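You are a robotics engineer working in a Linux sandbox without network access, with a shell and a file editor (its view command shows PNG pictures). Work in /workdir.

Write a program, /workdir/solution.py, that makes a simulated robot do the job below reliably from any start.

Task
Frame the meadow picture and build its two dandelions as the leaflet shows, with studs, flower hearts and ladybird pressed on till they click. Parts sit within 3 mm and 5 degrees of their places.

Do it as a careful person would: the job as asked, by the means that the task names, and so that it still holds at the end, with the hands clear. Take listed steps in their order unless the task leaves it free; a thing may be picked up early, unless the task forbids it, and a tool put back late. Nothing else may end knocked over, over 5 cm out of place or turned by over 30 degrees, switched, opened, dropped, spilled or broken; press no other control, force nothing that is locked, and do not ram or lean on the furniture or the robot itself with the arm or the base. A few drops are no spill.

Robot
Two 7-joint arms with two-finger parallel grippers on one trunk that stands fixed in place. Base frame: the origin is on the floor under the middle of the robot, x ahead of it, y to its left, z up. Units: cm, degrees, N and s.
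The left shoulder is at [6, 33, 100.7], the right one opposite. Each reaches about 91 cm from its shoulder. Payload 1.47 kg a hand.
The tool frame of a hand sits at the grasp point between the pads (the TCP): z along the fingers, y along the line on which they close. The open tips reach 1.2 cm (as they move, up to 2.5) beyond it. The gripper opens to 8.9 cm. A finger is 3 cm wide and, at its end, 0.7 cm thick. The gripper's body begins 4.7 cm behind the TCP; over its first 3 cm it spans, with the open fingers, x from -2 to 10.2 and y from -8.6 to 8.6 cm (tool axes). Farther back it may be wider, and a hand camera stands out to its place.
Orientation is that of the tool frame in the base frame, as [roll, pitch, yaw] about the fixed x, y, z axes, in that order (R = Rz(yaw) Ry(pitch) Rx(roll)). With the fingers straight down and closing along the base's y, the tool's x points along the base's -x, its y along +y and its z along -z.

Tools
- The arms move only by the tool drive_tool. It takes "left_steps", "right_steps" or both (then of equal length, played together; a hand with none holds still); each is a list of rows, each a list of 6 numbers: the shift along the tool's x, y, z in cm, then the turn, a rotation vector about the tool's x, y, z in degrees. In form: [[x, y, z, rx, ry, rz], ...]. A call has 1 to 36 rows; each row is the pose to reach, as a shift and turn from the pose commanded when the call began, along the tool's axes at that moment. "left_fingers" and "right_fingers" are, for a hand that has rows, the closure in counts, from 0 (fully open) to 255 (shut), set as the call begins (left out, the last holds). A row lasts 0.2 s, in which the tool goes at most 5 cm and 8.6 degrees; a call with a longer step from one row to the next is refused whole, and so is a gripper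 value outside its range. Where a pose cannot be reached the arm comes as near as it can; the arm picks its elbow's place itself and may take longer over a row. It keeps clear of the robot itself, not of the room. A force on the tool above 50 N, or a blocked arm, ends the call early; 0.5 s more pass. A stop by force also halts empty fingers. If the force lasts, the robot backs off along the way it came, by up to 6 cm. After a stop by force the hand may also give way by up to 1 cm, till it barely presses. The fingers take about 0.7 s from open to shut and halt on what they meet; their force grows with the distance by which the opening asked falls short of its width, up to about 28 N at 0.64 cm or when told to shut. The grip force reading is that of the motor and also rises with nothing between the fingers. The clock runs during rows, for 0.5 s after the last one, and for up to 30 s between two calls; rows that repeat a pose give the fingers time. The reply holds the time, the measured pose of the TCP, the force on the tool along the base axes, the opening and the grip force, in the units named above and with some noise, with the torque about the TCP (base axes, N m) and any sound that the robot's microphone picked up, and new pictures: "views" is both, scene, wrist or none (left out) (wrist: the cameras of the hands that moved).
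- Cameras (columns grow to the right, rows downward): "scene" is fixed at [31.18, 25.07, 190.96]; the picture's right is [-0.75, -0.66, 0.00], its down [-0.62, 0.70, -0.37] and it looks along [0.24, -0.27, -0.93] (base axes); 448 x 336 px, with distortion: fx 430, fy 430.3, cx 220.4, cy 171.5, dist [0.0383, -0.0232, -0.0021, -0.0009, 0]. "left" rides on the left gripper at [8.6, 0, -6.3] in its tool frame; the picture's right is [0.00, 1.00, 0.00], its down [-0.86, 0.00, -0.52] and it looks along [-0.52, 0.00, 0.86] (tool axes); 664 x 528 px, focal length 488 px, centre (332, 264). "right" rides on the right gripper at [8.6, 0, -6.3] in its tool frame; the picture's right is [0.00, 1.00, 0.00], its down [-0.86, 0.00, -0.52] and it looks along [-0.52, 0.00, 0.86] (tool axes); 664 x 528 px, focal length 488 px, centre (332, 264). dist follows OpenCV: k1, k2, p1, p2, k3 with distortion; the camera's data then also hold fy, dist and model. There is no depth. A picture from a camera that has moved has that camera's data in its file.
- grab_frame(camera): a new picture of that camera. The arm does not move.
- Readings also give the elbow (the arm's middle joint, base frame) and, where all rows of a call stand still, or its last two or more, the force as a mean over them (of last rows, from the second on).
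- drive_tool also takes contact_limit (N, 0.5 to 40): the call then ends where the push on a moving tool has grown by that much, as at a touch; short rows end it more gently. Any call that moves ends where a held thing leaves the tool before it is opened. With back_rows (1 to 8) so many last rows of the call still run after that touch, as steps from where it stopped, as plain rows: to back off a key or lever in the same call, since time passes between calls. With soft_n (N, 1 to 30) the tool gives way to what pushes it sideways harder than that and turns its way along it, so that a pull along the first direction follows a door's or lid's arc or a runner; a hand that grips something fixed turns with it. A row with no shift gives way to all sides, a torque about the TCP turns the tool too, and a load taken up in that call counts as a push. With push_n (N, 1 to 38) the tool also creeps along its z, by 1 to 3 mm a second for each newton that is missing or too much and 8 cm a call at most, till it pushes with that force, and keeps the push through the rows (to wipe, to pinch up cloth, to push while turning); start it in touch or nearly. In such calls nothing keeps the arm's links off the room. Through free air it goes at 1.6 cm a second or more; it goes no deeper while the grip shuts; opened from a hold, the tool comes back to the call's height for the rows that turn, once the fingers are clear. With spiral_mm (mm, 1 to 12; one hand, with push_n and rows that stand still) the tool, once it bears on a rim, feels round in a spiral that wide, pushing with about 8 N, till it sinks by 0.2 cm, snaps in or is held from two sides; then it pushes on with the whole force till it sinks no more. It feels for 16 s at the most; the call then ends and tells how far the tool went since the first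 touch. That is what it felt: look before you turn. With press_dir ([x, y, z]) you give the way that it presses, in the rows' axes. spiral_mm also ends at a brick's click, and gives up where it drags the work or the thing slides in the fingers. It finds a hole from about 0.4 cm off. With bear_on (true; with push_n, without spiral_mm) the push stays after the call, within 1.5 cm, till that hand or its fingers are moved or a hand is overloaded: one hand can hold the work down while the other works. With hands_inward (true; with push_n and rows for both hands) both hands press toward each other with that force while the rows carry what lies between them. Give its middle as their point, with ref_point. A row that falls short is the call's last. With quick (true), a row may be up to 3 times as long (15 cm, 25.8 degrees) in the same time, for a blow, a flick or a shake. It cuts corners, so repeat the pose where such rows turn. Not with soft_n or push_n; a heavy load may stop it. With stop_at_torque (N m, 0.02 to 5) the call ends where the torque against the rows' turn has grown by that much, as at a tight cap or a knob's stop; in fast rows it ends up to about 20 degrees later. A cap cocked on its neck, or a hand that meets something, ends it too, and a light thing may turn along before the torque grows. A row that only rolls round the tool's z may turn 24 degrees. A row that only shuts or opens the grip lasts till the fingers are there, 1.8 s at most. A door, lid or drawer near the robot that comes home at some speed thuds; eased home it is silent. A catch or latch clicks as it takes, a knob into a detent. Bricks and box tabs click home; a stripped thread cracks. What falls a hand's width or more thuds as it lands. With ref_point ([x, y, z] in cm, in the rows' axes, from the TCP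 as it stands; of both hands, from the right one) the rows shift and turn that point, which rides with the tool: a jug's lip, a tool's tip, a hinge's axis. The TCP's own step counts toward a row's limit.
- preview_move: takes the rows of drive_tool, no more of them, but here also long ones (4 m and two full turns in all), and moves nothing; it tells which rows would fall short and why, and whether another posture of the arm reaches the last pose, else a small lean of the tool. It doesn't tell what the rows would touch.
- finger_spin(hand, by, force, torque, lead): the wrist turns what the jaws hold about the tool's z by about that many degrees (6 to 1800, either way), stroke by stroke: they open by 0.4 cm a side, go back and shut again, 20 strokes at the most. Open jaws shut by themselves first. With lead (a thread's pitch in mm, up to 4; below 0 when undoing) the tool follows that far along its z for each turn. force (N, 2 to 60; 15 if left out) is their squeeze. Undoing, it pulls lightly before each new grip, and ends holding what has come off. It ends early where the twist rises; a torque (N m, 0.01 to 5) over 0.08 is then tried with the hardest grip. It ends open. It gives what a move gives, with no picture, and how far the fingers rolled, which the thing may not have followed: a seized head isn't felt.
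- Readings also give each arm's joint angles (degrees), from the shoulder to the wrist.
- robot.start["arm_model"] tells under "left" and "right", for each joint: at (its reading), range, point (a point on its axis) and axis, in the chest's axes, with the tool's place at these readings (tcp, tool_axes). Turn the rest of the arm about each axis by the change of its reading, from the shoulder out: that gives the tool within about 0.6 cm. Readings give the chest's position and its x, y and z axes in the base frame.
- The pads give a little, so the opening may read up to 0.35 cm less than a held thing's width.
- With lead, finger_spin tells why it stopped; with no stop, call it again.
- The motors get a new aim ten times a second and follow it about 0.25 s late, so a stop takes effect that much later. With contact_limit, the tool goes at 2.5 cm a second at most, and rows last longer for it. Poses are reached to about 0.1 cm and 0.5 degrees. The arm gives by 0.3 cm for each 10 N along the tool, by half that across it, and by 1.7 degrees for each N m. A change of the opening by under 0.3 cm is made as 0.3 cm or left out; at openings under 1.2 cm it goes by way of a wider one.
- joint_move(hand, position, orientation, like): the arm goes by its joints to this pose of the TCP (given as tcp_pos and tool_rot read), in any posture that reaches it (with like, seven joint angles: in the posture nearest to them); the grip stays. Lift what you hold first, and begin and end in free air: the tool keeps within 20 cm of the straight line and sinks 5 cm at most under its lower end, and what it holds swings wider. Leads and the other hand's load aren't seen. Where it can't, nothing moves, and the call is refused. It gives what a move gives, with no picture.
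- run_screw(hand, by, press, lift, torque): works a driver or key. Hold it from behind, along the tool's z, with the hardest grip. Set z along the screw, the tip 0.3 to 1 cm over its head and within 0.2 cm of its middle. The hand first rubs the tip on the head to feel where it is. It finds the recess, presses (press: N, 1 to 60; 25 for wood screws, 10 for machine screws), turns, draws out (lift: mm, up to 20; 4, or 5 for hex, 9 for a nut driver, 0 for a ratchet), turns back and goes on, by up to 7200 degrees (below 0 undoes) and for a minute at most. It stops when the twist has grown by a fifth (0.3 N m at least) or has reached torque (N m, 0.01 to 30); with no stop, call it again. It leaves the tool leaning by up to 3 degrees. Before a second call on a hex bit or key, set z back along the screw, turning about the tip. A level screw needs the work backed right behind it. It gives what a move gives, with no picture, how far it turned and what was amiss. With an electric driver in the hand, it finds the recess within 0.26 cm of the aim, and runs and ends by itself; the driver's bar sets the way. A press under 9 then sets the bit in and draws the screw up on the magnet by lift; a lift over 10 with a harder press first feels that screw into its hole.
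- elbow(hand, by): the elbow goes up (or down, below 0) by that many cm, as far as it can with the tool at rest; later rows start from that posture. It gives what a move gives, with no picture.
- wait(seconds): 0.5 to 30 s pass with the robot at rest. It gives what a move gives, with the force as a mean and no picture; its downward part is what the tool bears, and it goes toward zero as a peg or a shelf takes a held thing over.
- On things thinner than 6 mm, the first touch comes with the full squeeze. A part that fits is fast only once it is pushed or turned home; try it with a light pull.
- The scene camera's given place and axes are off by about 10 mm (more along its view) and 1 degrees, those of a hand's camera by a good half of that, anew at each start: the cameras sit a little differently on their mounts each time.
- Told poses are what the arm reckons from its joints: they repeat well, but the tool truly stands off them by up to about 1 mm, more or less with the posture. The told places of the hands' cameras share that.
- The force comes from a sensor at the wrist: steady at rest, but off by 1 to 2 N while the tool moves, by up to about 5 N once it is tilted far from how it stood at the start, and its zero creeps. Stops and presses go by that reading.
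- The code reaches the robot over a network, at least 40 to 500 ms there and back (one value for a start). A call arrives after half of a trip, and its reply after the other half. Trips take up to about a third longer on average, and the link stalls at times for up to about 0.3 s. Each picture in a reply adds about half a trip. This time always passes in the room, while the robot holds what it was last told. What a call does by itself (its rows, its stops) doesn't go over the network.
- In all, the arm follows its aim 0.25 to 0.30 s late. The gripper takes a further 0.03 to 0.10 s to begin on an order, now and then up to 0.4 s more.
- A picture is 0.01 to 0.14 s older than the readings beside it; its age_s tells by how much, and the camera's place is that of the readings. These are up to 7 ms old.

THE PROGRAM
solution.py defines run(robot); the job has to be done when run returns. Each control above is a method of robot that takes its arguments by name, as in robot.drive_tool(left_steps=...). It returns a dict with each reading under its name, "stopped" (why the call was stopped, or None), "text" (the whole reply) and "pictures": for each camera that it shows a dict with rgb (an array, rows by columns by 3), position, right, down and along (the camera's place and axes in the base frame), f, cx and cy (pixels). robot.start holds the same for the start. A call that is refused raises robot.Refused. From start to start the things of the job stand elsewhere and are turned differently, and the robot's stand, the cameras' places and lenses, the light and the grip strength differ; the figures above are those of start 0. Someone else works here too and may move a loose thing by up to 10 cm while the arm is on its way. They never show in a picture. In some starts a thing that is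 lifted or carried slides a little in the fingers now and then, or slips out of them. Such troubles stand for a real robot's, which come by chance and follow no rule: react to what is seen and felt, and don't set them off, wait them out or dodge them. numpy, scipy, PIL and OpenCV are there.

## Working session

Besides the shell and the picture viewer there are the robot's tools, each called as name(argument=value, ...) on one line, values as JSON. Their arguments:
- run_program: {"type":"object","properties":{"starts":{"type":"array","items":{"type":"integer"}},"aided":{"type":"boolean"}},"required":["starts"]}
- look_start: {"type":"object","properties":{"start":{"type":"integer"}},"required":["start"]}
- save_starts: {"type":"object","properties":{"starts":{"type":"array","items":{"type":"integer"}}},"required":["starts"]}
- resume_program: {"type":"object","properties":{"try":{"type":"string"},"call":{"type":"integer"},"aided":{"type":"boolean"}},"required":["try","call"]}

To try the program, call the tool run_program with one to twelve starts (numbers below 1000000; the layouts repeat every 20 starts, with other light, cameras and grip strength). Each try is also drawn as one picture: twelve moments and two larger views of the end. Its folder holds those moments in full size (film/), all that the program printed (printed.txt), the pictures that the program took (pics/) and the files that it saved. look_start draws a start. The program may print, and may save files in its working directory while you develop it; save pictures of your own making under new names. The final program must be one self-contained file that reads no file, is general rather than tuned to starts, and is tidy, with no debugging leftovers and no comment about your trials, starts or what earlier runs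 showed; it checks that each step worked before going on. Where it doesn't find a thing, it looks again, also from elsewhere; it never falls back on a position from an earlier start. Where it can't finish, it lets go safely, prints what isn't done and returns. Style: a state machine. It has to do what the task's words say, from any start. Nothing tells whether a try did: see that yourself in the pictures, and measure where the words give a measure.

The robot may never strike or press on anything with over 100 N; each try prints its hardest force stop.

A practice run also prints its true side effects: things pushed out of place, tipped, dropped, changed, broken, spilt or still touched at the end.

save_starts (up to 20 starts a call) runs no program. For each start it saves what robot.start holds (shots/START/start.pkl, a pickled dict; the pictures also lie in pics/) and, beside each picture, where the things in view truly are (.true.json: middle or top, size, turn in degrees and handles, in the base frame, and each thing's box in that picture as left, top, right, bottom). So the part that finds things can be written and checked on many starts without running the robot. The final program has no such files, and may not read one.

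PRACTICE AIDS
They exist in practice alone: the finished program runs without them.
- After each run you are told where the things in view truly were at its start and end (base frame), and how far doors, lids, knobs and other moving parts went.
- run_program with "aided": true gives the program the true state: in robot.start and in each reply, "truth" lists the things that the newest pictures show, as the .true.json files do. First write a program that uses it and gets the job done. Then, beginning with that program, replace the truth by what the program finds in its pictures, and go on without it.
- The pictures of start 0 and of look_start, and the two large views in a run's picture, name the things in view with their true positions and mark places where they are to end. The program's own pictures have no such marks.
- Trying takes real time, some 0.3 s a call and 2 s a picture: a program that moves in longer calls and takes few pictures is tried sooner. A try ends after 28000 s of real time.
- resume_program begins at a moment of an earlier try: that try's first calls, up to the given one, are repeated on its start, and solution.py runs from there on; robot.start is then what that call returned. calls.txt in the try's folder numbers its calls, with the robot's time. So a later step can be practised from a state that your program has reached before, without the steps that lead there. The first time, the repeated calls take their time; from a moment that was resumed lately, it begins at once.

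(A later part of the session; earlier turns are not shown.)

```bash
cd /workdir && cat src/a_geometry.py src/b_kit.py src/c_view.py
```

```text
"""Frame the meadow picture and build its two dandelions (units: cm, degrees, N).

Each hand calibrates its camera on the picture board and maps the table. Then every
part is found, picked, measured in the fingers together with its peg, set on and checked.
"""
from bisect import insort
from collections import Counter
from contextlib import suppress
from dataclasses import dataclass, field
from enum import Enum, auto
from functools import cache, cached_property
from itertools import islice, product, takewhile

import cv2
import numpy as np
from numpy.linalg import inv, norm
from scipy.ndimage import gaussian_filter1d
from scipy.spatial import ConvexHull
from scipy.spatial.transform import Rotation


# ---------------------------------------------------------------- geometry

X, Y, Z = np.eye(3)
FINGERS_DOWN = np.diag([-1.0, 1.0, -1.0, 1.0])


def frame(place=(0, 0, 0), turn=(0, 0, 0)):
    """A pose from a place and a rotation vector."""
    pose = np.eye(4)
    pose[:3, :3] = Rotation.from_rotvec(turn, degrees=True).as_matrix()
    pose[:3, 3] = place
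    return pose


def flat(place, yaw=0.0):
    return frame(place, Z * yaw)


def apply(pose, points):
    return np.asarray(points, float) @ pose[:3, :3].T + pose[:3, 3]


def at(pose):
    return pose[:3, 3]


def shifted(pose, by):
    return frame(by) @ pose


def placed(pose, place):
    return shifted(pose, np.asarray(place) - at(pose))


def turn_of(pose):
    return Rotation.from_matrix(pose[:3, :3]).as_rotvec(degrees=True)


def bearing(vector):
    return np.degrees(np.arctan2(vector[1], vector[0]))


def wrap(angle, period=360.0):
    return (angle + period / 2) % period - period / 2


def lean_of(pose):
    """The shortest turn that takes the vertical to the pose's z axis."""
    axis = np.cross(Z, pose[:3, 2])
    angle = np.degrees(np.arctan2(norm(axis), pose[2, 2]))
    return angle * (axis / norm(axis) if norm(axis) > 1e-9 else Y)


def yaw_of(pose):
    return bearing((frame(turn=-lean_of(pose)) @ pose)[:2, 0])


def tool_pose(place, yaw, lean=(0, 0, 0)):
    """Fingers down, the camera looking toward yaw; then the whole hand leant."""
    return frame(place, lean) @ flat((0, 0, 0), yaw) @ FINGERS_DOWN


def circle(radius, z, middle=(0, 0), corners=32):
    angle = np.linspace(0, 2 * np.pi, corners + 1)
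    return np.c_[middle[0] + radius * np.cos(angle), middle[1] + radius * np.sin(angle),
                 np.full(corners + 1, z)]


class Solid:
    """A convex body that knows its outline and what it hides."""

    def __init__(self, points):
        self.points = points = np.asarray(points, float)
        hull = ConvexHull(points)
        self.planes = np.unique(hull.equations.round(4), axis=0)
        self.middle = (points.min(0) + points.max(0)) / 2
        self.radius = norm(points - self.middle, axis=1).max()
        face, corner = np.divmod(np.arange(hull.simplices.size), 3)
        other = hull.neighbors[face, corner]
        bend = np.sum(hull.equations[face, :3] * hull.equations[other, :3], axis=1)
        keep = (face < other) & (bend < 1 - 1e-6)
        face, corner, other = face[keep], corner[keep], other[keep]
        self.ends = np.stack([points[hull.simplices[face, (corner + k) % 3]] for k in (1, 2)], 1)
        self.faces = np.stack([hull.equations[face], hull.equations[other]], 1)
        self.sharp = bend[keep] < 0.1

    def edges(self, eye):
        front = self.faces @ np.r_[eye, 1] > 0
        return self.ends[(front[:, 0] != front[:, 1]) | (self.sharp & front[:, 0])]

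    def hides(self, points, eye, grow):
        ray = eye - points
        ray /= norm(ray, axis=1)[:, None]
        near = norm(np.cross(self.middle - points, ray), axis=1) < self.radius + 2 * abs(grow)
        height = points[near] @ self.planes[:, :3].T + self.planes[:, 3] - grow
        rate = ray[near] @ self.planes[:, :3].T + 1e-12
        enters = np.where(rate < 0, -height / rate, -np.inf).max(1, initial=0.05)
        leaves = np.where(rate > 0, -height / rate, np.inf).min(1, initial=np.inf)
        near[near] = enters < leaves
        return near


def box(x, y, z):
    return Solid(list(product(x, y, z)))


def turned(profile, middle=(0, 0), corners=32):
    return Solid(np.vstack([circle(r, z, middle, corners)[:-1] for r, z in profile]))


def lattice(ranges, step):
    axes = [np.linspace(a, b, int(np.ceil(abs(b - a) / step)) + 1) for a, b in ranges]
    return np.array(list(product(*axes)))


@dataclass
class Shape:
    """What a thing looks like."""
    solids: list = field(default_factory=list)    # bodies with a clean outline
    marks: list = field(default_factory=list)     # loops on them, anticlockwise from outside
    ragged: list = field(default_factory=list)    # bodies that only hide
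    blanks: list = field(default_factory=list)    # points at which it shows no edge

    def __add__(self, other):
        return Shape(self.solids + other.solids, self.marks + other.marks,
                     self.ragged + other.ragged)

    def moved(self, pose):
        return Shape([Solid(apply(pose, s.points)) for s in self.solids],
                     [apply(pose, mark) for mark in self.marks],
                     [Solid(apply(pose, s.points)) for s in self.ragged])

    @cached_property
    def points(self):
        return np.vstack([solid.points for solid in self.solids + self.ragged])

    def filling(self, step):
        """Points throughout the bodies."""
        points = lattice(zip(self.points.min(0) + 0.2, self.points.max(0) - 0.2), step)
        depths = [(points @ s.planes[:, :3].T + s.planes[:, 3]).max(1) for s in self.solids + self.ragged]
        return points[np.min(depths, axis=0) < -0.05]

    def edges(self, eye):
        found = [solid.edges(eye) for solid in self.solids]
        found += [np.stack([m[:-1], m[1:]], 1) for m in self.marks
                  if np.cross(m[1] - m[0], m[2] - m[1]) @ (eye - m[0]) > 0]
        return np.vstack(found) if found else np.zeros((0, 2, 3))

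    def cover(self, pose, grow=-0.01):
        return [(solid, pose, grow) for solid in self.solids + self.ragged]



# ---------------------------------------------------------------- the kit

SLAB_TOP, PANEL_TOP, LAYER, PEG_STUB = 1.2, 1.7, 0.9, 0.85
FRAME_TOP = SLAB_TOP + 2 * LAYER
CORNERS = [(-8.7, -11.7), (8.7, -11.7), (-8.7, 11.7), (8.7, 11.7)]
LEFT_FLOWER, RIGHT_FLOWER, LADYBIRD_PEG = (2.2, 5.2), (3.0, -3.0), (-3.6, -7.0)


def peg(middle, foot, seat):
    top = seat + PEG_STUB
    return turned([(0.29, foot), (0.29, top - 0.13), (0.2, top)], middle, 16)


PEGS = Shape([peg(LADYBIRD_PEG, PANEL_TOP, PANEL_TOP)]
             + [peg(m, SLAB_TOP, FRAME_TOP) for m in CORNERS]
             + [peg(m, PANEL_TOP, PANEL_TOP + 3 * LAYER) for m in (LEFT_FLOWER, RIGHT_FLOWER)])
BOARD = Shape([box((-9.97, 9.97), (-12.97, 12.97), (0, SLAB_TOP)),
               box((-7.18, 7.18), (-10.18, 10.18), (SLAB_TOP, PANEL_TOP))] + PEGS.solids)


@dataclass(eq=False)
class Kind:
    """A kind of part. Its origin is the middle of its underside, its x along its length."""
    name: str
    shape: Shape
    skin: np.ndarray     # points on its upper side
    tint: tuple          # its colour against the table's, as View.tints gives it
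    width: float
    height: float
    length: float
    period: float        # the turn after which it is alike again; 0 if it is round
    clicks: bool = False
    holes: tuple = ((0, 0, 0),)    # where the pegs go in

    @property
    def is_rail(self):
        return self.length > self.width

    @property
    def middle(self):
        return Z * self.height / 2

    def likeness(self, tints):
        spread = (0.22, 0.27, 0.5) if self.is_rail else (0.08 + 0.15 * abs(self.tint[0]), 0.22, 0.4)
        return np.exp(-0.5 * np.sum(((tints - self.tint) / spread) ** 2, axis=-1))

    def alike(self, pose):
        """The poses that the part can't be told from."""
        return [pose @ flat((0, 0, 0), turn) for turn in np.arange(0, 360, self.period or 15)]


def rail(name, length, tongue):
    hole, top = length / 2 - 1.3, 2 * LAYER
    body = hole - 1.37
    solids = [box((-body, body), (-1.29, 1.29), (0, top))]
    solids += [box((s * body, s * length / 2), (-1.29, 1.29), tongue) for s in (1, -1)]
    marks = [circle(0.405, z, (s * hole, 0))[::way] for s in (1, -1) for z, way in zip(tongue, (-1, 1))]
    skin = lattice([(-hole + 1.5, hole - 1.5), (-0.7, 0.7), (top, top)], 1.4)
    return Kind(name, Shape(solids, marks), skin, (0.6, 0.6, -0.6), 2.6, top, length, 180,
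                holes=((hole, 0, tongue[0]), (-hole, 0, tongue[0])))


def ring(name, width, tint):
    body = turned([(width / 2, 0), (width / 2, 0.55), (0.8, LAYER)])
    skin = np.vstack([circle(share * width, 0.75, corners=20) for share in (0.26, 0.36)])
    shape = Shape([], [circle(0.368, LAYER)], [body], list(circle(0.75, LAYER, corners=16)))
    return Kind(name, shape, skin, tint, width, LAYER, width, 0)


def cap(name, width, wall, height, tint, period=0):
    arc = np.radians(np.arange(0, 90, 14.5))
    dome = zip(width / 2 * np.cos(arc), wall + (height - wall) * np.sin(arc))
    body = turned([(width / 2 - 0.08, 0), (width / 2, 0.08), *dome])
    skin = np.vstack([circle(share * width, wall, corners=20) for share in (0.15, 0.32)])
    shape = Shape([body], [circle(0.37, 0)[::-1]])
    return Kind(name, shape, skin, tint, width, height, width, period, clicks=True)


LONG_RAIL = rail("long rail", 26, (0, LAYER))
SHORT_RAIL = rail("short rail", 20, (LAYER, 2 * LAYER))
CALYX = ring("calyx", 5.5, (-0.11, 0.27, -0.25))
YELLOW_RING = ring("yellow wide ring", 4.7, (0.35, 0.19, 0.2))
WHITE_RING = ring("white wide ring", 4.7, (0.23, 0.98, 0.3))
ORANGE_RING = ring("orange small ring", 3.3, (0.57, 0.27, 0.0))
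GREY_RING = ring("grey small ring", 3.3, (0.22, 0.98, 0.0))
STUD = cap("stud", 1.9, 0.92, 1.406, (0.5, 0.19, -0.15))
YELLOW_HEART = cap("yellow heart", 2.0, 1.03, 1.48, (0.35, 0.15, 0.2))
BROWN_HEART = cap("brown heart", 2.0, 1.03, 1.485, (0.55, 0.47, -0.72))
LADYBIRD = cap("ladybird", 2.2, 1.0, 1.585, (1.75, 0.58, -1.25), 360)
LADYBIRD.shape.ragged.append(turned([(0.45, 0.05), (0.45, 0.85)], (1.0, 0), 12))


@dataclass(eq=False)
class Step:
    """A part's seat on the board, as the leaflet shows it."""
    kind: Kind
    seat: np.ndarray
    where: str

    def __str__(self):
        return f"{self.kind.name} ({self.where})"

    @cached_property
    def pegs(self):
        return Shape([min(PEGS.solids, key=lambda solid: norm(solid.middle[:2] - hole[:2]))
                      for hole in apply(self.seat, self.kind.holes)])

    @property
    def depth(self):
        """How far the part sinks from the peg's tip to its seat."""
        return self.pegs.points[:, 2].max() - apply(self.seat, self.kind.holes[0])[2]

    @cached_property
    def shape(self):
        return self.kind.shape.moved(self.seat)


def flower_steps(layer, left, right):
    z = PANEL_TOP + layer * LAYER
    return [Step(left, flat((*LEFT_FLOWER, z)), "left flower"),
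            Step(right, flat((*RIGHT_FLOWER, z)), "right flower")]


LEAFLET = ([Step(LONG_RAIL, flat((-8.7, 0, SLAB_TOP), 90), "near side"),
            Step(LONG_RAIL, flat((8.7, 0, SLAB_TOP), 90), "far side"),
            Step(SHORT_RAIL, flat((0, -11.7, SLAB_TOP)), "right side"),
            Step(SHORT_RAIL, flat((0, 11.7, SLAB_TOP)), "left side")]
           + [Step(STUD, flat((*corner, FRAME_TOP)), where + " corner") for corner, where
              in zip(CORNERS, ("near right", "far right", "near left", "far left"))]
           + flower_steps(0, CALYX, CALYX)
           + flower_steps(1, YELLOW_RING, WHITE_RING)
           + flower_steps(2, ORANGE_RING, GREY_RING)
           + flower_steps(3, YELLOW_HEART, BROWN_HEART)
           + [Step(LADYBIRD, flat((*LADYBIRD_PEG, PANEL_TOP), -90), "meadow")])
KINDS = list(dict.fromkeys(step.kind for step in LEAFLET))

# ---------------------------------------------------------------- pictures

class View:
    """A hand camera's picture, with the poses of camera and tool."""

    def __init__(self, hand, picture):
        self.hand, self.width = hand, hand.width
        self.rgb = np.asarray(picture["rgb"], np.uint8)
        self.size = np.array(self.rgb.shape[1::-1])
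        self.focal, self.centre = picture["f"], np.array([picture["cx"], picture["cy"]])
        self.tool = placed(camera_pose(picture) @ inv(hand.mount), at(hand.pose))
        self.told = self.tool @ hand.mount

    @property
    def pose(self):
        return self.told @ self.hand.camera_error

    def project(self, points):
        seen = apply(inv(self.pose), points)
        return seen[..., :2] / np.maximum(seen[..., 2:], 0.1) * self.focal + self.centre

    def inside(self, pixels, border=4):
        return ((pixels > border) & (pixels < self.size - 1 - border)).all(-1)

    @cached_property
    def smooth(self):
        return cv2.GaussianBlur(self.rgb.astype(np.float32), None, 1.0)

    @cached_property
    def tints(self):
        """The colours against those of the table nearby."""
        logs = np.log(self.smooth + 8)
        base = np.log(self.hand.table_colour + 8)
        for _ in range(2):
            bare = is_bare(tint(logs - base))
            base = np.median(logs[bare], axis=0) if bare.any() else base
        sums = np.dstack([logs * bare[..., None], bare]).astype(np.float32)[::4, ::4]
        sums = cv2.GaussianBlur(sums, None, 12) + 0.02 * np.r_[base, 1] * (bare.mean() + 0.01)
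        sums = cv2.resize(sums, tuple(self.size))
        return tint(logs - sums[..., :3] / sums[..., 3:])

    def share(self, test, points, cover):
        """The mean of a test of the tints at the shown ones of these points; NaN if few are."""
        pixels = self.project(points[self.shows(points, cover)])
        return test(sample(self.tints, pixels[None])).mean() if len(pixels) > 3 else np.nan

    def fingers(self):
        return finger_shape(self.width).cover(self.tool, 0.12 + self.hand.doubt)

    def shows(self, points, cover):
        """Which points are in the picture and behind neither the fingers nor the cover."""
        seen = self.inside(self.project(points))
        for solid, pose, grow in self.fingers() + cover:
            back = inv(pose)
            seen[seen] = ~solid.hides(apply(back, points[seen]), apply(back, at(self.pose)), grow)
        return seen

    def mask(self, cover, margin):
        """The pixels that the cover takes up, and a margin of pixels round them."""
        mask = np.zeros(self.rgb.shape[:2], np.uint8)
        for solid, pose, _ in cover:
            outline = self.project(apply(pose, solid.points)).clip(-5000, 5000)
            cv2.fillConvexPoly(mask, cv2.convexHull(outline.astype(np.int32)), 1)
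        return cv2.dilate(mask, np.ones((3, 3)), iterations=int(margin)) > 0

    def contour(self, shape, pose, cover, count=500):
        """Points on the visible edges of a shape, and the edges' normals in the picture."""
        ends = apply(pose, shape.edges(apply(inv(pose), at(self.pose))))
        ends = ends[(apply(inv(self.pose), ends)[..., 2] > 1).any(1)]
< truncated lines 380-411 >
...dges(self, pixels, normals, reach):
        """The offset along each normal to the likeliest edge, and whether there is one."""
        if not len(pixels):
            return np.zeros(0), np.zeros(0, bool)
        offsets = np.arange(-reach - 3, reach + 3.01, 0.5)
        line = pixels[:, None] + offsets[:, None] * normals[:, None]
        aside = (normals[:, ::-1] * (1, -1))[:, None]
        profile = np.mean([sample(self.rgb, line + k * aside) for k in (-1.5, 0, 1.5)], axis=0)
        slope = 2 * gaussian_filter1d(profile, 1.8, axis=1, order=1)
        strength = norm(slope / (profile.mean(1, keepdims=True) + 14), axis=2)
        before, here, after = strength[:, 5:-7], strength[:, 6:-6], strength[:, 7:-5]
        peak = (here >= before) & (here > after) & (here > 0.025)
        best = (peak * np.sqrt(here) * np.exp(-(offsets[6:-6] / reach) ** 2)).argmax(1)
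        before, here, after, peak = (a[np.arange(len(best)), best]
                                     for a in (before, here, after, peak))
        between = 0.25 * (before - after) / np.minimum(before - 2 * here + after, -1e-9)
        return np.where(peak, offsets[6:-6][best] + between, 0), peak


def sample(image, pixels):
    return cv2.remap(image.astype(np.float32), pixels.astype(np.float32), None, cv2.INTER_LINEAR,
                     borderMode=cv2.BORDER_REPLICATE)


def tint(logs):
    """Redness, blueness and lightness from the logarithm of a ratio of colours."""
    red, green, blue = np.moveaxis(logs, -1, 0)
    return np.stack([red - green, np.exp(blue - green), green], -1)


def is_bare(tints):
    """Where the tints are those of the table, lit or in shadow."""
    red, blue, light = np.moveaxis(tints, -1, 0)
    dark = np.clip(-light, 0, 1)
    return ((red > -0.3) & (red < 0.1 + 0.08 * dark) & (light > -1.3)
            & (blue > 0.85 - 0.35 * dark) & (blue < 1.3))


def camera_pose(picture):
    axes = np.c_[picture["right"], picture["down"], picture["along"]]
    return frame(picture["position"], Rotation.from_matrix(axes).as_rotvec(degrees=True))


def freedoms(shifts=(), turns=(), pivot=(0, 0, 0)):
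    """Twists, each as long as the doubt along it."""
    return np.array([np.r_[s, 0, 0, 0] for s in shifts]
                    + [np.r_[np.cross(pivot, np.radians(t)), t] for t in turns])


def twisted(pose, twist, origin):
    return frame(origin + twist[:3], twist[3:]) @ frame(-origin) @ pose


def search(view, shape, pose, free, cover):
    """Coarse fit: the pose within the freedoms whose contour lies best on the picture's edges."""
    points, normals = view.contour(shape, pose, cover)
    if len(points) < 8:
        return pose
    every = len(points) // 300 + 1
    blanks = apply(pose, np.reshape(shape.blanks, (-1, 3)))
    points = np.vstack([points[::every], blanks])
    nu, nv = np.vstack([normals[::every], np.zeros((len(blanks), 2))]).T
    edge = np.hypot(nu, nv) > 0
    weights = np.where(edge, 1 / edge.sum(), -0.7 / max(len(blanks), 1))
    pixels, flow = view.project(points), view.flow(points, free, at(pose))
    chance = np.random.default_rng(0)
    parents = np.zeros((1, len(free)))
    for spread, blur, count in ((1.1, 3, 2500), (0.35, 3, 1200), (0.15, 1.5, 1200), (0.05, 1.5, 600)):
        trials = np.vstack([parents, parents[chance.integers(len(parents), size=count)]
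                            + spread * chance.normal(size=(count, len(free)))])
        u, v = np.moveaxis(np.rint(pixels + np.tensordot(trials, flow, 1)).astype(int)
                           .clip(0, view.size - 1), -1, 0)
        uu, uv, vv = np.moveaxis(view.edge_fields[blur][v, u], -1, 0)
        across = np.maximum(uu * nu * nu + 2 * uv * nu * nv + vv * nv * nv, 0)
        along = np.sqrt(np.maximum(uu + vv - across, 0))
        strength = np.where(edge, np.maximum(np.sqrt(across) - along, 0), along)
        score = strength / (strength + 0.08) @ weights - 0.004 * (trials ** 2).sum(1)
        parents = trials[np.argsort(-score)[:12]]
    return twisted(pose, parents[0] @ free, at(pose))


def edge_rows(view, shape, pose, cover, reach):
    """The contour's points, normals, offsets to the picture's edges and robust weights."""
    points, normals = view.contour(shape, pose, cover)
    offsets, found = view.nearest_edges(view.project(points), normals, reach)
    return points, normals, offsets, found / (1 + (2.5 * offsets / reach) ** 2) ** 2


def refine(views, shape, pose, free, cover, reaches=(5, 3, 2, 2), expected=None):
    """Fine fit. Gives the pose and the share of its contour that lies on edges."""
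    expected = pose if expected is None else expected
    origin = at(expected)
    change = pose @ inv(expected)
    amounts = np.r_[apply(change, origin) - origin, turn_of(change)] @ np.linalg.pinv(free)
    for reach in reaches:
        rows = []
        for view in views:
            points, normals, offsets, weights = edge_rows(view, shape, pose, cover, reach)
            rows.append((np.sum(view.flow(points, free, at(pose)) * normals, axis=2), offsets, weights))
        rates, offsets, weights = (np.hstack(column) for column in zip(*rows))
        if len(offsets) < 8:
            return pose, 0.0
        weights = weights * 32 / np.sqrt(len(offsets)) / reach ** 2
        amounts += np.linalg.solve(rates * weights @ rates.T + np.eye(len(free)),
                                   rates @ (weights * offsets) - amounts)
        pose = twisted(expected, amounts @ free, origin)
    return pose, float(np.mean((weights > 0) & (np.abs(offsets) < 1.3)))


def fit(view, shape, pose, free, cover, reaches=(5, 3, 2, 2)):
    return refine([view], shape, search(view, shape, pose, free, cover), free, cover, reaches, pose)


def fit_camera(hand, views, board, table_known):
    """Fits the hand camera's mounting and the board's pose to all views at once."""
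    ways = freedoms([X, Y, Z * (0.001 if table_known else 3)], [Z])
    doubt = np.array([0.6, 0.6, 1.3, 0.7, 0.7, 0.7])
    loose = freedoms([X * 0.9, Y * 0.9, Z * 0.9], [Z * 0.7])
    matches = [refine([v], BOARD, search(v, BOARD, board, loose, []), freedoms(np.eye(3), np.eye(3)),
                      [], (6, 4, 3, 2)) for v in views]
    good = [(v, inv(v.pose) @ pose) for v, (pose, support) in zip(views, matches) if support > 0.55]
    sights = []
    for view, seen in good:
        pose = view.pose @ seen
        points, normals, offsets, weights = edge_rows(view, BOARD, pose, [], 2)
        sights.append((view, apply(inv(pose), points), normals,
                       np.sum(view.project(points) * normals, axis=1) + offsets, weights))
    for _ in range(6):
        error = np.r_[at(hand.camera_error), turn_of(hand.camera_error)]
        stiffness = np.r_[1 / doubt ** 2, np.ones(4)]
        matrix, vector = np.diag(stiffness), -stiffness * np.r_[error, np.zeros(4)]
        for view, points, normals, lines, weights in sights:
            points = apply(board, points)
            axes = view.pose[:3, :3].T
            flow = np.vstack([-view.flow(points, freedoms(axes, axes), at(view.pose)),
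                              view.flow(points, ways, at(board))])
            rates = np.sum(flow * normals, axis=2)
            matrix += rates * weights @ rates.T
            vector += rates @ (weights * (lines - np.sum(view.project(points) * normals, axis=1)))
        step = np.linalg.solve(matrix, vector)
        hand.camera_error = hand.camera_error @ frame(step[:3], step[3:6])
        board = twisted(board, step[6:] @ ways, at(board))
    misses = [np.average(np.abs(lines - np.sum(view.project(apply(board, points)) * normals, 1)),
                         weights=weights) for view, points, normals, lines, weights in sights]
    log("cal", misses, at(board), yaw_of(board), at(hand.camera_error))
    if len(misses) < len(views) - 1 or max(misses) > 1.2:
        raise Trouble("the pictures of the board don't agree")
    return board


def ladybird_facing(view, pose):
    """The ladybird's pose, turned so that its seam, spots and head lie as in the picture."""
    arc, angle = np.radians(np.arange(5, 80, 6))[:, None], np.radians(np.arange(360))
    x, y = 1.1 * np.cos(arc) * np.cos(angle), 1.1 * np.cos(arc) * np.sin(angle)
    z = np.broadcast_to(1 + 0.57 * np.sin(arc), x.shape)
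    spots = np.minimum(np.hypot(abs(x) - 0.36, abs(y) - 0.5), np.hypot(x, abs(y) - 0.97) + (z < 1.1))
    black = (spots < 0.17) | (abs(y) < 0.045)
    points = apply(pose, np.dstack([x, y, z]))
    normals = np.dstack([x, y, (z - 1) * (1.1 / 0.57) ** 2]) @ pose[:3, :3].T
    rays = at(view.pose) - points
    facing = np.sum(normals * rays, axis=2) / norm(normals, axis=2) / norm(rays, axis=2)
    seen = (facing > 0.3) & view.shows(points.reshape(-1, 3), []).reshape(x.shape)
    if seen.sum() < 100:
        return pose
    red = sample(view.rgb[..., 0], view.project(points))
    dark = np.clip(1 - red / (np.median(red[seen]) + 1), 0, 1)
    weights = seen * facing * np.cos(arc) * (dark - 0.35)
    pose = pose @ flat((0, 0, 0), max(range(-90, 90),
                                      key=lambda k: np.sum(weights * np.roll(black, k, axis=1))))
    eye = apply(inv(pose), at(view.pose))
    if abs(eye[0]) < abs(eye[1]):
        return pose
    near_end = lattice([(1.1 * np.sign(eye[0]),) * 2, (-0.25, 0.25), (0.5, 0.7)], 0.1)
    end, body = (np.median(sample(view.tints[..., 0], view.project(p[None])))
                 for p in (apply(pose, near_end), points[seen]))
    return pose if (end < 0.55 * body) == (eye[0] > 0) else pose @ flat((0, 0, 0), 180)


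def held_pose(view, kind, grip):
    """The held part's pose, which may have slid or pivoted between the pads; or None."""
    expected, side = view.tool @ grip, view.tool[:3, 1]
    ray = at(view.tool) - at(view.pose)
    ray, across = ray / norm(ray), np.cross(ray, side) / norm(ray)
    if kind.is_rail:
        length, up = expected[:3, 0], np.cross(expected[:3, 0], side)
        free = freedoms([length * 0.3, side * 0.15, up * 0.15], [side * 3, up * 0.4, length * 0.5],
                        at(view.tool) - at(expected))
    else:
        free = freedoms([across * 0.3, side * 0.06, ray * 0.01], [side / 2])
    pose, support = fit(view, kind.shape, expected, free, [])
    slid = kind.clicks and abs(across @ (at(pose) - at(expected))) > 0.17
    if slid or support < 0.8:
        free = np.vstack([free, freedoms([ray * 0.1])]) if slid else free
        pose, support = fit(view, kind.shape, pose, free, [])
    log("grip", support, at(inv(view.tool) @ pose) - at(grip), turn_of(inv(view.tool @ grip) @ pose))
    if support < 0.6:
        return None
    if kind.is_rail:
        return refine([view], Shape(marks=kind.shape.marks), pose, freedoms([length * 0.05]), [], (3, 2))[0]
    return ladybird_facing(view, pose) if kind is LADYBIRD else pose


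# ---------------------------------------------------------------- maps

class Grid:
    """The table's plane as an array: rows along x, columns along y."""
    CORNER, SPAN = np.array([14.0, -85.0]), (100, 160)

    def __init__(self, per_cm):
        self.per_cm = per_cm
        self.shape = tuple(int(s * per_cm) for s in self.SPAN)
        self.xy = self.place(np.moveaxis(np.indices(self.shape), 0, -1))

    def place(self, cells):
        return self.CORNER + np.asarray(cells) / self.per_cm

    def cells(self, points):
        cells = np.rint((np.asarray(points)[..., :2] - self.CORNER) * self.per_cm).astype(int)
        return cells.clip(0, np.array(self.shape) - 1)

    def read(self, array, points):
        cells = self.cells(points)
        return array[cells[..., 0], cells[..., 1]]

    def stamp(self, points, margin=0.0):
        """The cells under the points' convex hull, or within the margin of it."""
        mask = np.zeros(self.shape, np.uint8)
        outline = cv2.convexHull(np.ascontiguousarray(self.cells(points)[:, ::-1], np.int32))
        cv2.polylines(mask, [outline], True, 1, max(1, round(2 * margin * self.per_cm)))
        return cv2.fillConvexPoly(mask, outline, 1) > 0

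    def disc(self, radius, size=0):
        reach = int(np.ceil(max(radius, size) * self.per_cm))
        return np.hypot(*np.indices((2 * reach + 1,) * 2) - reach) <= radius * self.per_cm + 0.1

    def oblong(self, half, yaw, size):
        reach = int(size * self.per_cm)
        x, y = (np.indices((2 * reach + 1,) * 2) - reach) / self.per_cm
        c, s = np.cos(np.radians(yaw)), np.sin(np.radians(yaw))
        return (np.abs(x * c + y * s) <= half[0]) & (np.abs(y * c - x * s) <= half[1])

    def morph(self, array, operation, radius):
        return cv2.morphologyEx(array.astype(np.float32), operation,
                                self.disc(radius).astype(np.uint8)).astype(array.dtype)

    def from_above(self, view, z, cover=()):
        """The pixel of each cell on the level z, and whether the view shows it."""
        pixels = view.project(np.dstack([self.xy, np.full(self.shape, z)]))
        hidden = view.mask(view.fingers(), 6 + 50 * view.hand.doubt) | view.mask(cover, 2)
        return pixels, view.inside(pixels, 2) & (sample(hidden, pixels) < 0.5)


COARSE, FINE = Grid(2), Grid(4)


def mean_under(values, seen, kernel, least):
    """The mean of the seen values under a kernel, NaN where too little of it is seen."""
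    kernel = kernel.astype(np.float32) / kernel.sum()
    total, share = np.moveaxis(cv2.filter2D(np.dstack([values * seen, seen]).astype(np.float32), -1,
                                            kernel, borderType=cv2.BORDER_CONSTANT), -1, 0)
    return np.where(share > least, total / np.maximum(share, least), np.nan)


def spot_board(view, shape, levels, cover):
    """The board's pose by its warm-coloured border, checked on its edges; or None."""
    best = (0.2, None)
    for z in levels:
        pixels, seen = COARSE.from_above(view, z + PANEL_TOP, cover)
        if seen.sum() < 1000:
            continue
        colours = sample(view.smooth, pixels)
        warmth = (colours[..., 0] - colours[..., 2]) / np.median(colours[seen][:, 1])
        for yaw in range(-30, 31, 5):
            outer, edge, window, core = (COARSE.oblong((10 + d, 13 + d), yaw, 19)
                                         for d in (1.6, 0, -2.7, -4.3))
            score = np.nan_to_num(mean_under(warmth, seen, edge & ~window, 0.7) - np.maximum(
                mean_under(warmth, seen, outer & ~edge, 0.5),
                mean_under(warmth, seen, window & ~core, 0.7)))
            cell = np.unravel_index(score.argmax(), score.shape)
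            if score[cell] > best[0]:
                best = (score[cell], flat(np.r_[COARSE.place(cell), z], yaw))
    if best[1] is None:
        return None
    free = freedoms([X * 0.6, Y * 0.6, (at(best[1]) - at(view.pose)) * 0.05], [Z * 2.5])
    pose = fit(view, shape, best[1], free, cover)[0]
    pose, support = refine([view], shape, pose, np.vstack([free, freedoms(turns=[X, Y])]), cover)
    return flat(at(pose), yaw_of(pose)) if support > 0.6 else None
```

```bash
cd /workdir && cat src/d_hand.py
```

```text
# ---------------------------------------------------------------- hands

FULL_OPENING, SQUEEZE, HAND_LENGTH, WRIST_OFFSET = 8.9, 1.0, 24.65, 7.6
UPPER_ARM, FOREARM, ARM_LENGTH = 29.8, 35.1, 63.6
MOST_ROWS = 36
ELBOW_HOUSING = lattice([(-4, 4), (-13.5, 13.5), (0, 0)], 30)


class Trouble(Exception):
    """A step did not go as it should."""


class Stopped(Trouble):
    """The robot ended a move early."""


class BoardMoved(Trouble):
    """The board has to be found anew."""


def steep(pose):
    return bool(pose[2, 2] > -0.58)


def tip_reach(width):
    """How far the fingertips stand beyond the TCP at this opening."""
    return np.sqrt(5.5 ** 2 - (width / 2 - 0.893) ** 2) - 3.004


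def finger_boxes(width):
    """Pad, bracket and knuckle of both fingers as ranges along the tool's x, y and z."""
    tip = tip_reach(width)
    sizes = ((1.5, 0, 0.72, 0, 4.0), (0.95, 0.72, 1.45, 0.65, 4.0), (1.6, 0, 4.2, 3.8, 8.0))
    return [((-x, x), (side * (width / 2 + y0), side * (width / 2 + y1)), (tip - z1, tip - z0))
            for x, y0, y1, z0, z1 in sizes for side in (1, -1)]


@cache
def finger_shape(width):
    return Shape([box(*ranges) for ranges in finger_boxes(width)])


@cache
def hand_points(width):
    """Points all over the fingers, the gripper's body, the wrist and the camera."""
    fingers = [lattice(ranges, step) for ranges, step
               in zip(finger_boxes(width), (0.55, 0.55, 0.8, 0.8, 1.5, 1.5))]
    bulk = [lattice(ranges, 2.5) for ranges in (((-2, 2), (-6.5, 6.5), (-8, -5.5)),
                                                ((-3.8, 3.8), (-6.5, 6.5), (-17, -8)),
                                                ((-5, 5), (-5, 5), (-30, -17)),
                                                ((7, 11.3), (-1.5, 1.5), (-9.5, -5.3)))]
    return np.vstack(fingers + bulk)


class Hand:
    """One arm with its gripper and camera."""

    def __init__(self, robot, name):
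        self.robot, self.name = robot, name
        self.side = 1 if name == "left" else -1
        self.model = robot.start["arm_model"][name]
        self.chest = np.array(robot.start["chest position"])
        self.shoulder = self.chest + self.model["point"][0]
        self.read(robot.start)
        self.aim = self.pose
        self.mount = inv(self.pose) @ camera_pose(robot.start["pictures"][name])
        self.parking = self.upright((44, 32 * self.side, 120), self.mirrored(90))
        self.clicked = False
        self.forget_camera()

    def forget_camera(self):
        self.camera_error, self.doubt = np.eye(4), 0.5
        self.table = self.table_colour = None

    def read(self, reply):
        turn = Rotation.from_euler("xyz", reply[self.name + "_tool_rot"], degrees=True)
        self.pose = frame(reply[self.name + "_tcp_pos"], turn.as_rotvec(degrees=True))
        self.width = reply[self.name + "_width"]
        self.force = np.array(reply[self.name + "_ft_force"])
        self.joints = np.array(reply[self.name + "_joint angles"])

    def outward(self, place):
        return bearing(np.asarray(place)[:2] - self.shoulder[:2])

    def wind(self, pose):
        """The hand's yaw from the outward direction; the last joint can't pass 0 or 360."""
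        return (yaw_of(pose @ FINGERS_DOWN) - self.outward(at(pose))) % 360

    def mirrored(self, wind):
        """This hand's counterpart of a wind of the right hand."""
        return wind if self.side < 0 else 360 - wind

    def holds(self, part):
        return abs(self.width - part.span + 0.03) < (0.7 if part.fallen else 0.33)

    def wrist(self, pose):
        """The line from the shoulder to the wrist."""
        arm = at(pose) - HAND_LENGTH * pose[:3, 2] - self.shoulder
        across = arm - (arm @ pose[:3, 2]) * pose[:3, 2]
        return arm - WRIST_OFFSET * across / norm(across)

    def spare(self, pose):
        """By how many cm the pose is within reach; negative if it is not."""
        if not 16 <= self.wind(pose) <= 344:
            return -100.0
        stretch = norm(self.wrist(pose))
        least = 20 + 25 * (1 + pose[2, 2])
        return min(ARM_LENGTH - stretch, stretch - least, self.side * at(pose)[1] + 22)

    def leans_well(self, pose):
        """Leaning fingers have to point outward, and steep ones aside, to keep the wrist high."""
        aside = abs(wrap(bearing(pose[:3, 2]) - self.outward(at(pose))))
        return 42 < aside < 95 if steep(pose) else aside < 55 or pose[2, 2] < -0.95

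    def first_in_reach(self, *poses):
        return next((pose for pose in poses if self.spare(pose) > 0), poses[-1])

    def body(self, pose, width):
        """Points all over the hand at this pose, and round the elbow's housing."""
        wrist = self.wrist(pose)
        span = norm(wrist)
        bend = (UPPER_ARM ** 2 + span ** 2 - FOREARM ** 2) / (2 * UPPER_ARM * span)
        rise = np.arcsin(wrist[2] / span) + np.arccos(np.clip(bend, -1, 1))
        elbow = UPPER_ARM * np.array([np.cos(rise), 0, np.sin(rise)])
        housing = apply(flat(self.shoulder, bearing(wrist)), elbow + ELBOW_HOUSING)
        return np.vstack([apply(pose, hand_points(round(width, 1))), housing])

    def upright(self, place, wind=180):
        return tool_pose(place, self.outward(place) + wind)

    def kinematics(self, joints):
        """The tool's pose at these joint angles, and its rates of change with them."""
        model, pose, screws = self.model, frame(self.chest), []
        for point, axis, angle in zip(model["point"], model["axis"], joints - model["at"]):
            screws.append((apply(pose, point), pose[:3, :3] @ axis))
            pose = pose @ frame(point, np.multiply(axis, angle)) @ frame(np.negative(point))
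        axes = Rotation.from_matrix(np.transpose(model["tool_axes"]))
        pose = pose @ frame(model["tcp"], axes.as_rotvec(degrees=True))
        return pose, np.array([np.r_[np.radians(np.cross(axis, at(pose) - point)), axis]
                               for point, axis in screws]).T

    def posture(self, pose):
        """Joint angles for the pose with the elbow up, neither swung in nor out."""
        joints = np.array([-self.side * self.outward(at(pose)), 15, 0, 95, 0, 60,
                           self.side * (self.wind(pose) - 180)])
        for _ in range(8):
            reached, rates = self.kinematics(joints)
            rates[:, 2] = 0
            miss = np.r_[at(pose) - at(reached), turn_of(pose @ inv(reached))]
            step = np.linalg.solve(rates.T @ rates + 1e-3 * np.eye(7), rates.T @ miss)
            joints += step / max(1, np.abs(step).max() / 25)
        return wrap(joints)

    def righted(self, pose):
        """The upright pose from which the last joint need not turn on the way to this one."""
        return self.upright(at(pose), 180 + self.side * self.posture(pose)[6].clip(-160, 160))

    def between(self, start, goal, step, turn_step):
        """Poses on the straight way to the goal, turning the way that the last joint can."""
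        ends = np.array([np.r_[at(p), self.wind(p) + self.outward(at(p)), lean_of(p @ FINGERS_DOWN)]
                         for p in (start, goal)])
        change = ends[1] - ends[0]
        turn = abs(change[3]) + norm(change[4:])
        count = int(np.ceil(max(norm(change[:3]) / step, turn / turn_step, 1e-3)))
        states = ends[0] + np.outer(np.arange(1, count + 1) / count, change)
        return [tool_pose(state[:3], state[3], state[4:]) for state in states]

    def jump(self, pose):
        """Goes through free air by the joints, so that the elbow stays up."""
        angles = Rotation.from_matrix(pose[:3, :3]).as_euler("xyz", degrees=True)
        reply = self.robot.joint_move(hand=self.name, position=at(pose).tolist(),
                                      orientation=angles.tolist(), like=self.posture(pose).tolist())
        self.read(reply)
        self.aim = self.pose if reply["stopped"] else pose
        if reply["stopped"]:
            raise Stopped(reply["stopped"])

    def swing(self, goal, stride=25):
        """Goes a long way in several jumps."""
        if goal is None:
            raise Trouble("the pose is out of reach")
        for pose in self.between(self.aim, goal, stride, 25 if steep(self.aim) or steep(goal) else 400):
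            self.jump(pose)

    def drive(self, poses, opening=None, **options):
        """One call of drive_tool through these poses; gives its reply."""
        steps = [inv(self.aim) @ pose for pose in poses]
        options[self.name + "_steps"] = [np.r_[at(s), turn_of(s)].round(4).tolist() for s in steps]
        if opening is not None:
            counts = np.clip(round(255 * (1 - opening / FULL_OPENING)), 0, 255)
            options[self.name + "_fingers"] = int(counts)
        reply = self.robot.drive_tool(**options)
        self.read(reply)
        self.clicked |= any(sound in str(reply.get("heard")) for sound in ("snap", "click"))
        stopped = reply["stopped"] or ""
        if "as much as was asked" in stopped:
            way = at(poses[-1]) - at(self.aim)
            self.aim = shifted(self.aim, way * (way @ (at(self.pose) - at(self.aim))) / (way @ way))
        elif stopped or norm(at(self.pose) - at(poses[-1])) > 1.5:
            self.aim = self.pose
            if "spiral_mm" not in options:
                raise Stopped(stopped or "the arm fell short")
        else:
            self.aim = poses[-1]
        return reply

    def move(self, *goals, opening=None):
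        """Goes straight from one goal nearby to the next."""
        poses = [self.aim]
        for goal in goals:
            poses += self.between(poses[-1], goal, 2, 6)
        for first in range(1, len(poses), MOST_ROWS):
            self.drive(poses[first:first + MOST_ROWS], opening)

    def feel(self, goal, limit, step=0.4):
        """Goes straight toward the goal; tells whether it met something on the way."""
        step = max(step, norm(at(goal) - at(self.aim)) / (MOST_ROWS - 2))
        reply = self.drive(self.between(self.aim, goal, step, 4), contact_limit=limit)
        return bool(reply["stopped"])

    def spiral(self):
        """Feels round for the peg on whose tip the held part bears."""
        self.drive([self.aim] * 2, push_n=5, spiral_mm=4, press_dir=(-self.aim[2, :3]).tolist())
        self.aim = self.pose

    def grip(self, opening):
        self.drive([self.aim] * 3, opening)

    def take(self, part, pick):
        """Goes round a part and shuts the fingers on it."""
        self.move(pick @ frame(-2.6 * Z))
        if self.feel(pick, 3, 0.3) and norm(at(self.pose) - at(pick)) > 0.3:
            raise Trouble(f"the fingers met something at the {part.kind.name}")
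        self.grip(part.span - SQUEEZE)
        log("width", self.width)
        if not self.holds(part):
            raise Trouble(f"the fingers hold {self.width:.2f} cm, not a {part.kind.name}")

    def look(self):
        reply = self.drive([self.aim], views="wrist")
        return View(self, reply["pictures"][self.name])

    def viewpoint(self, target, distance, wind):
        """A reachable pose from which the camera looks at the target, or None."""
        outward = self.outward(target)
        axis = flat((0, 0, 0), outward)[:3, 1]
        for lean in range(0, 50, 5):
            pose = tool_pose((0, 0, 0), outward + wind, -lean * axis)
            sight = apply(pose @ self.mount, np.array([0, -0.06, 1]) * distance)
            pose = shifted(pose, target - sight)
            if self.spare(pose) > 0.5:
                return pose
        return None
```

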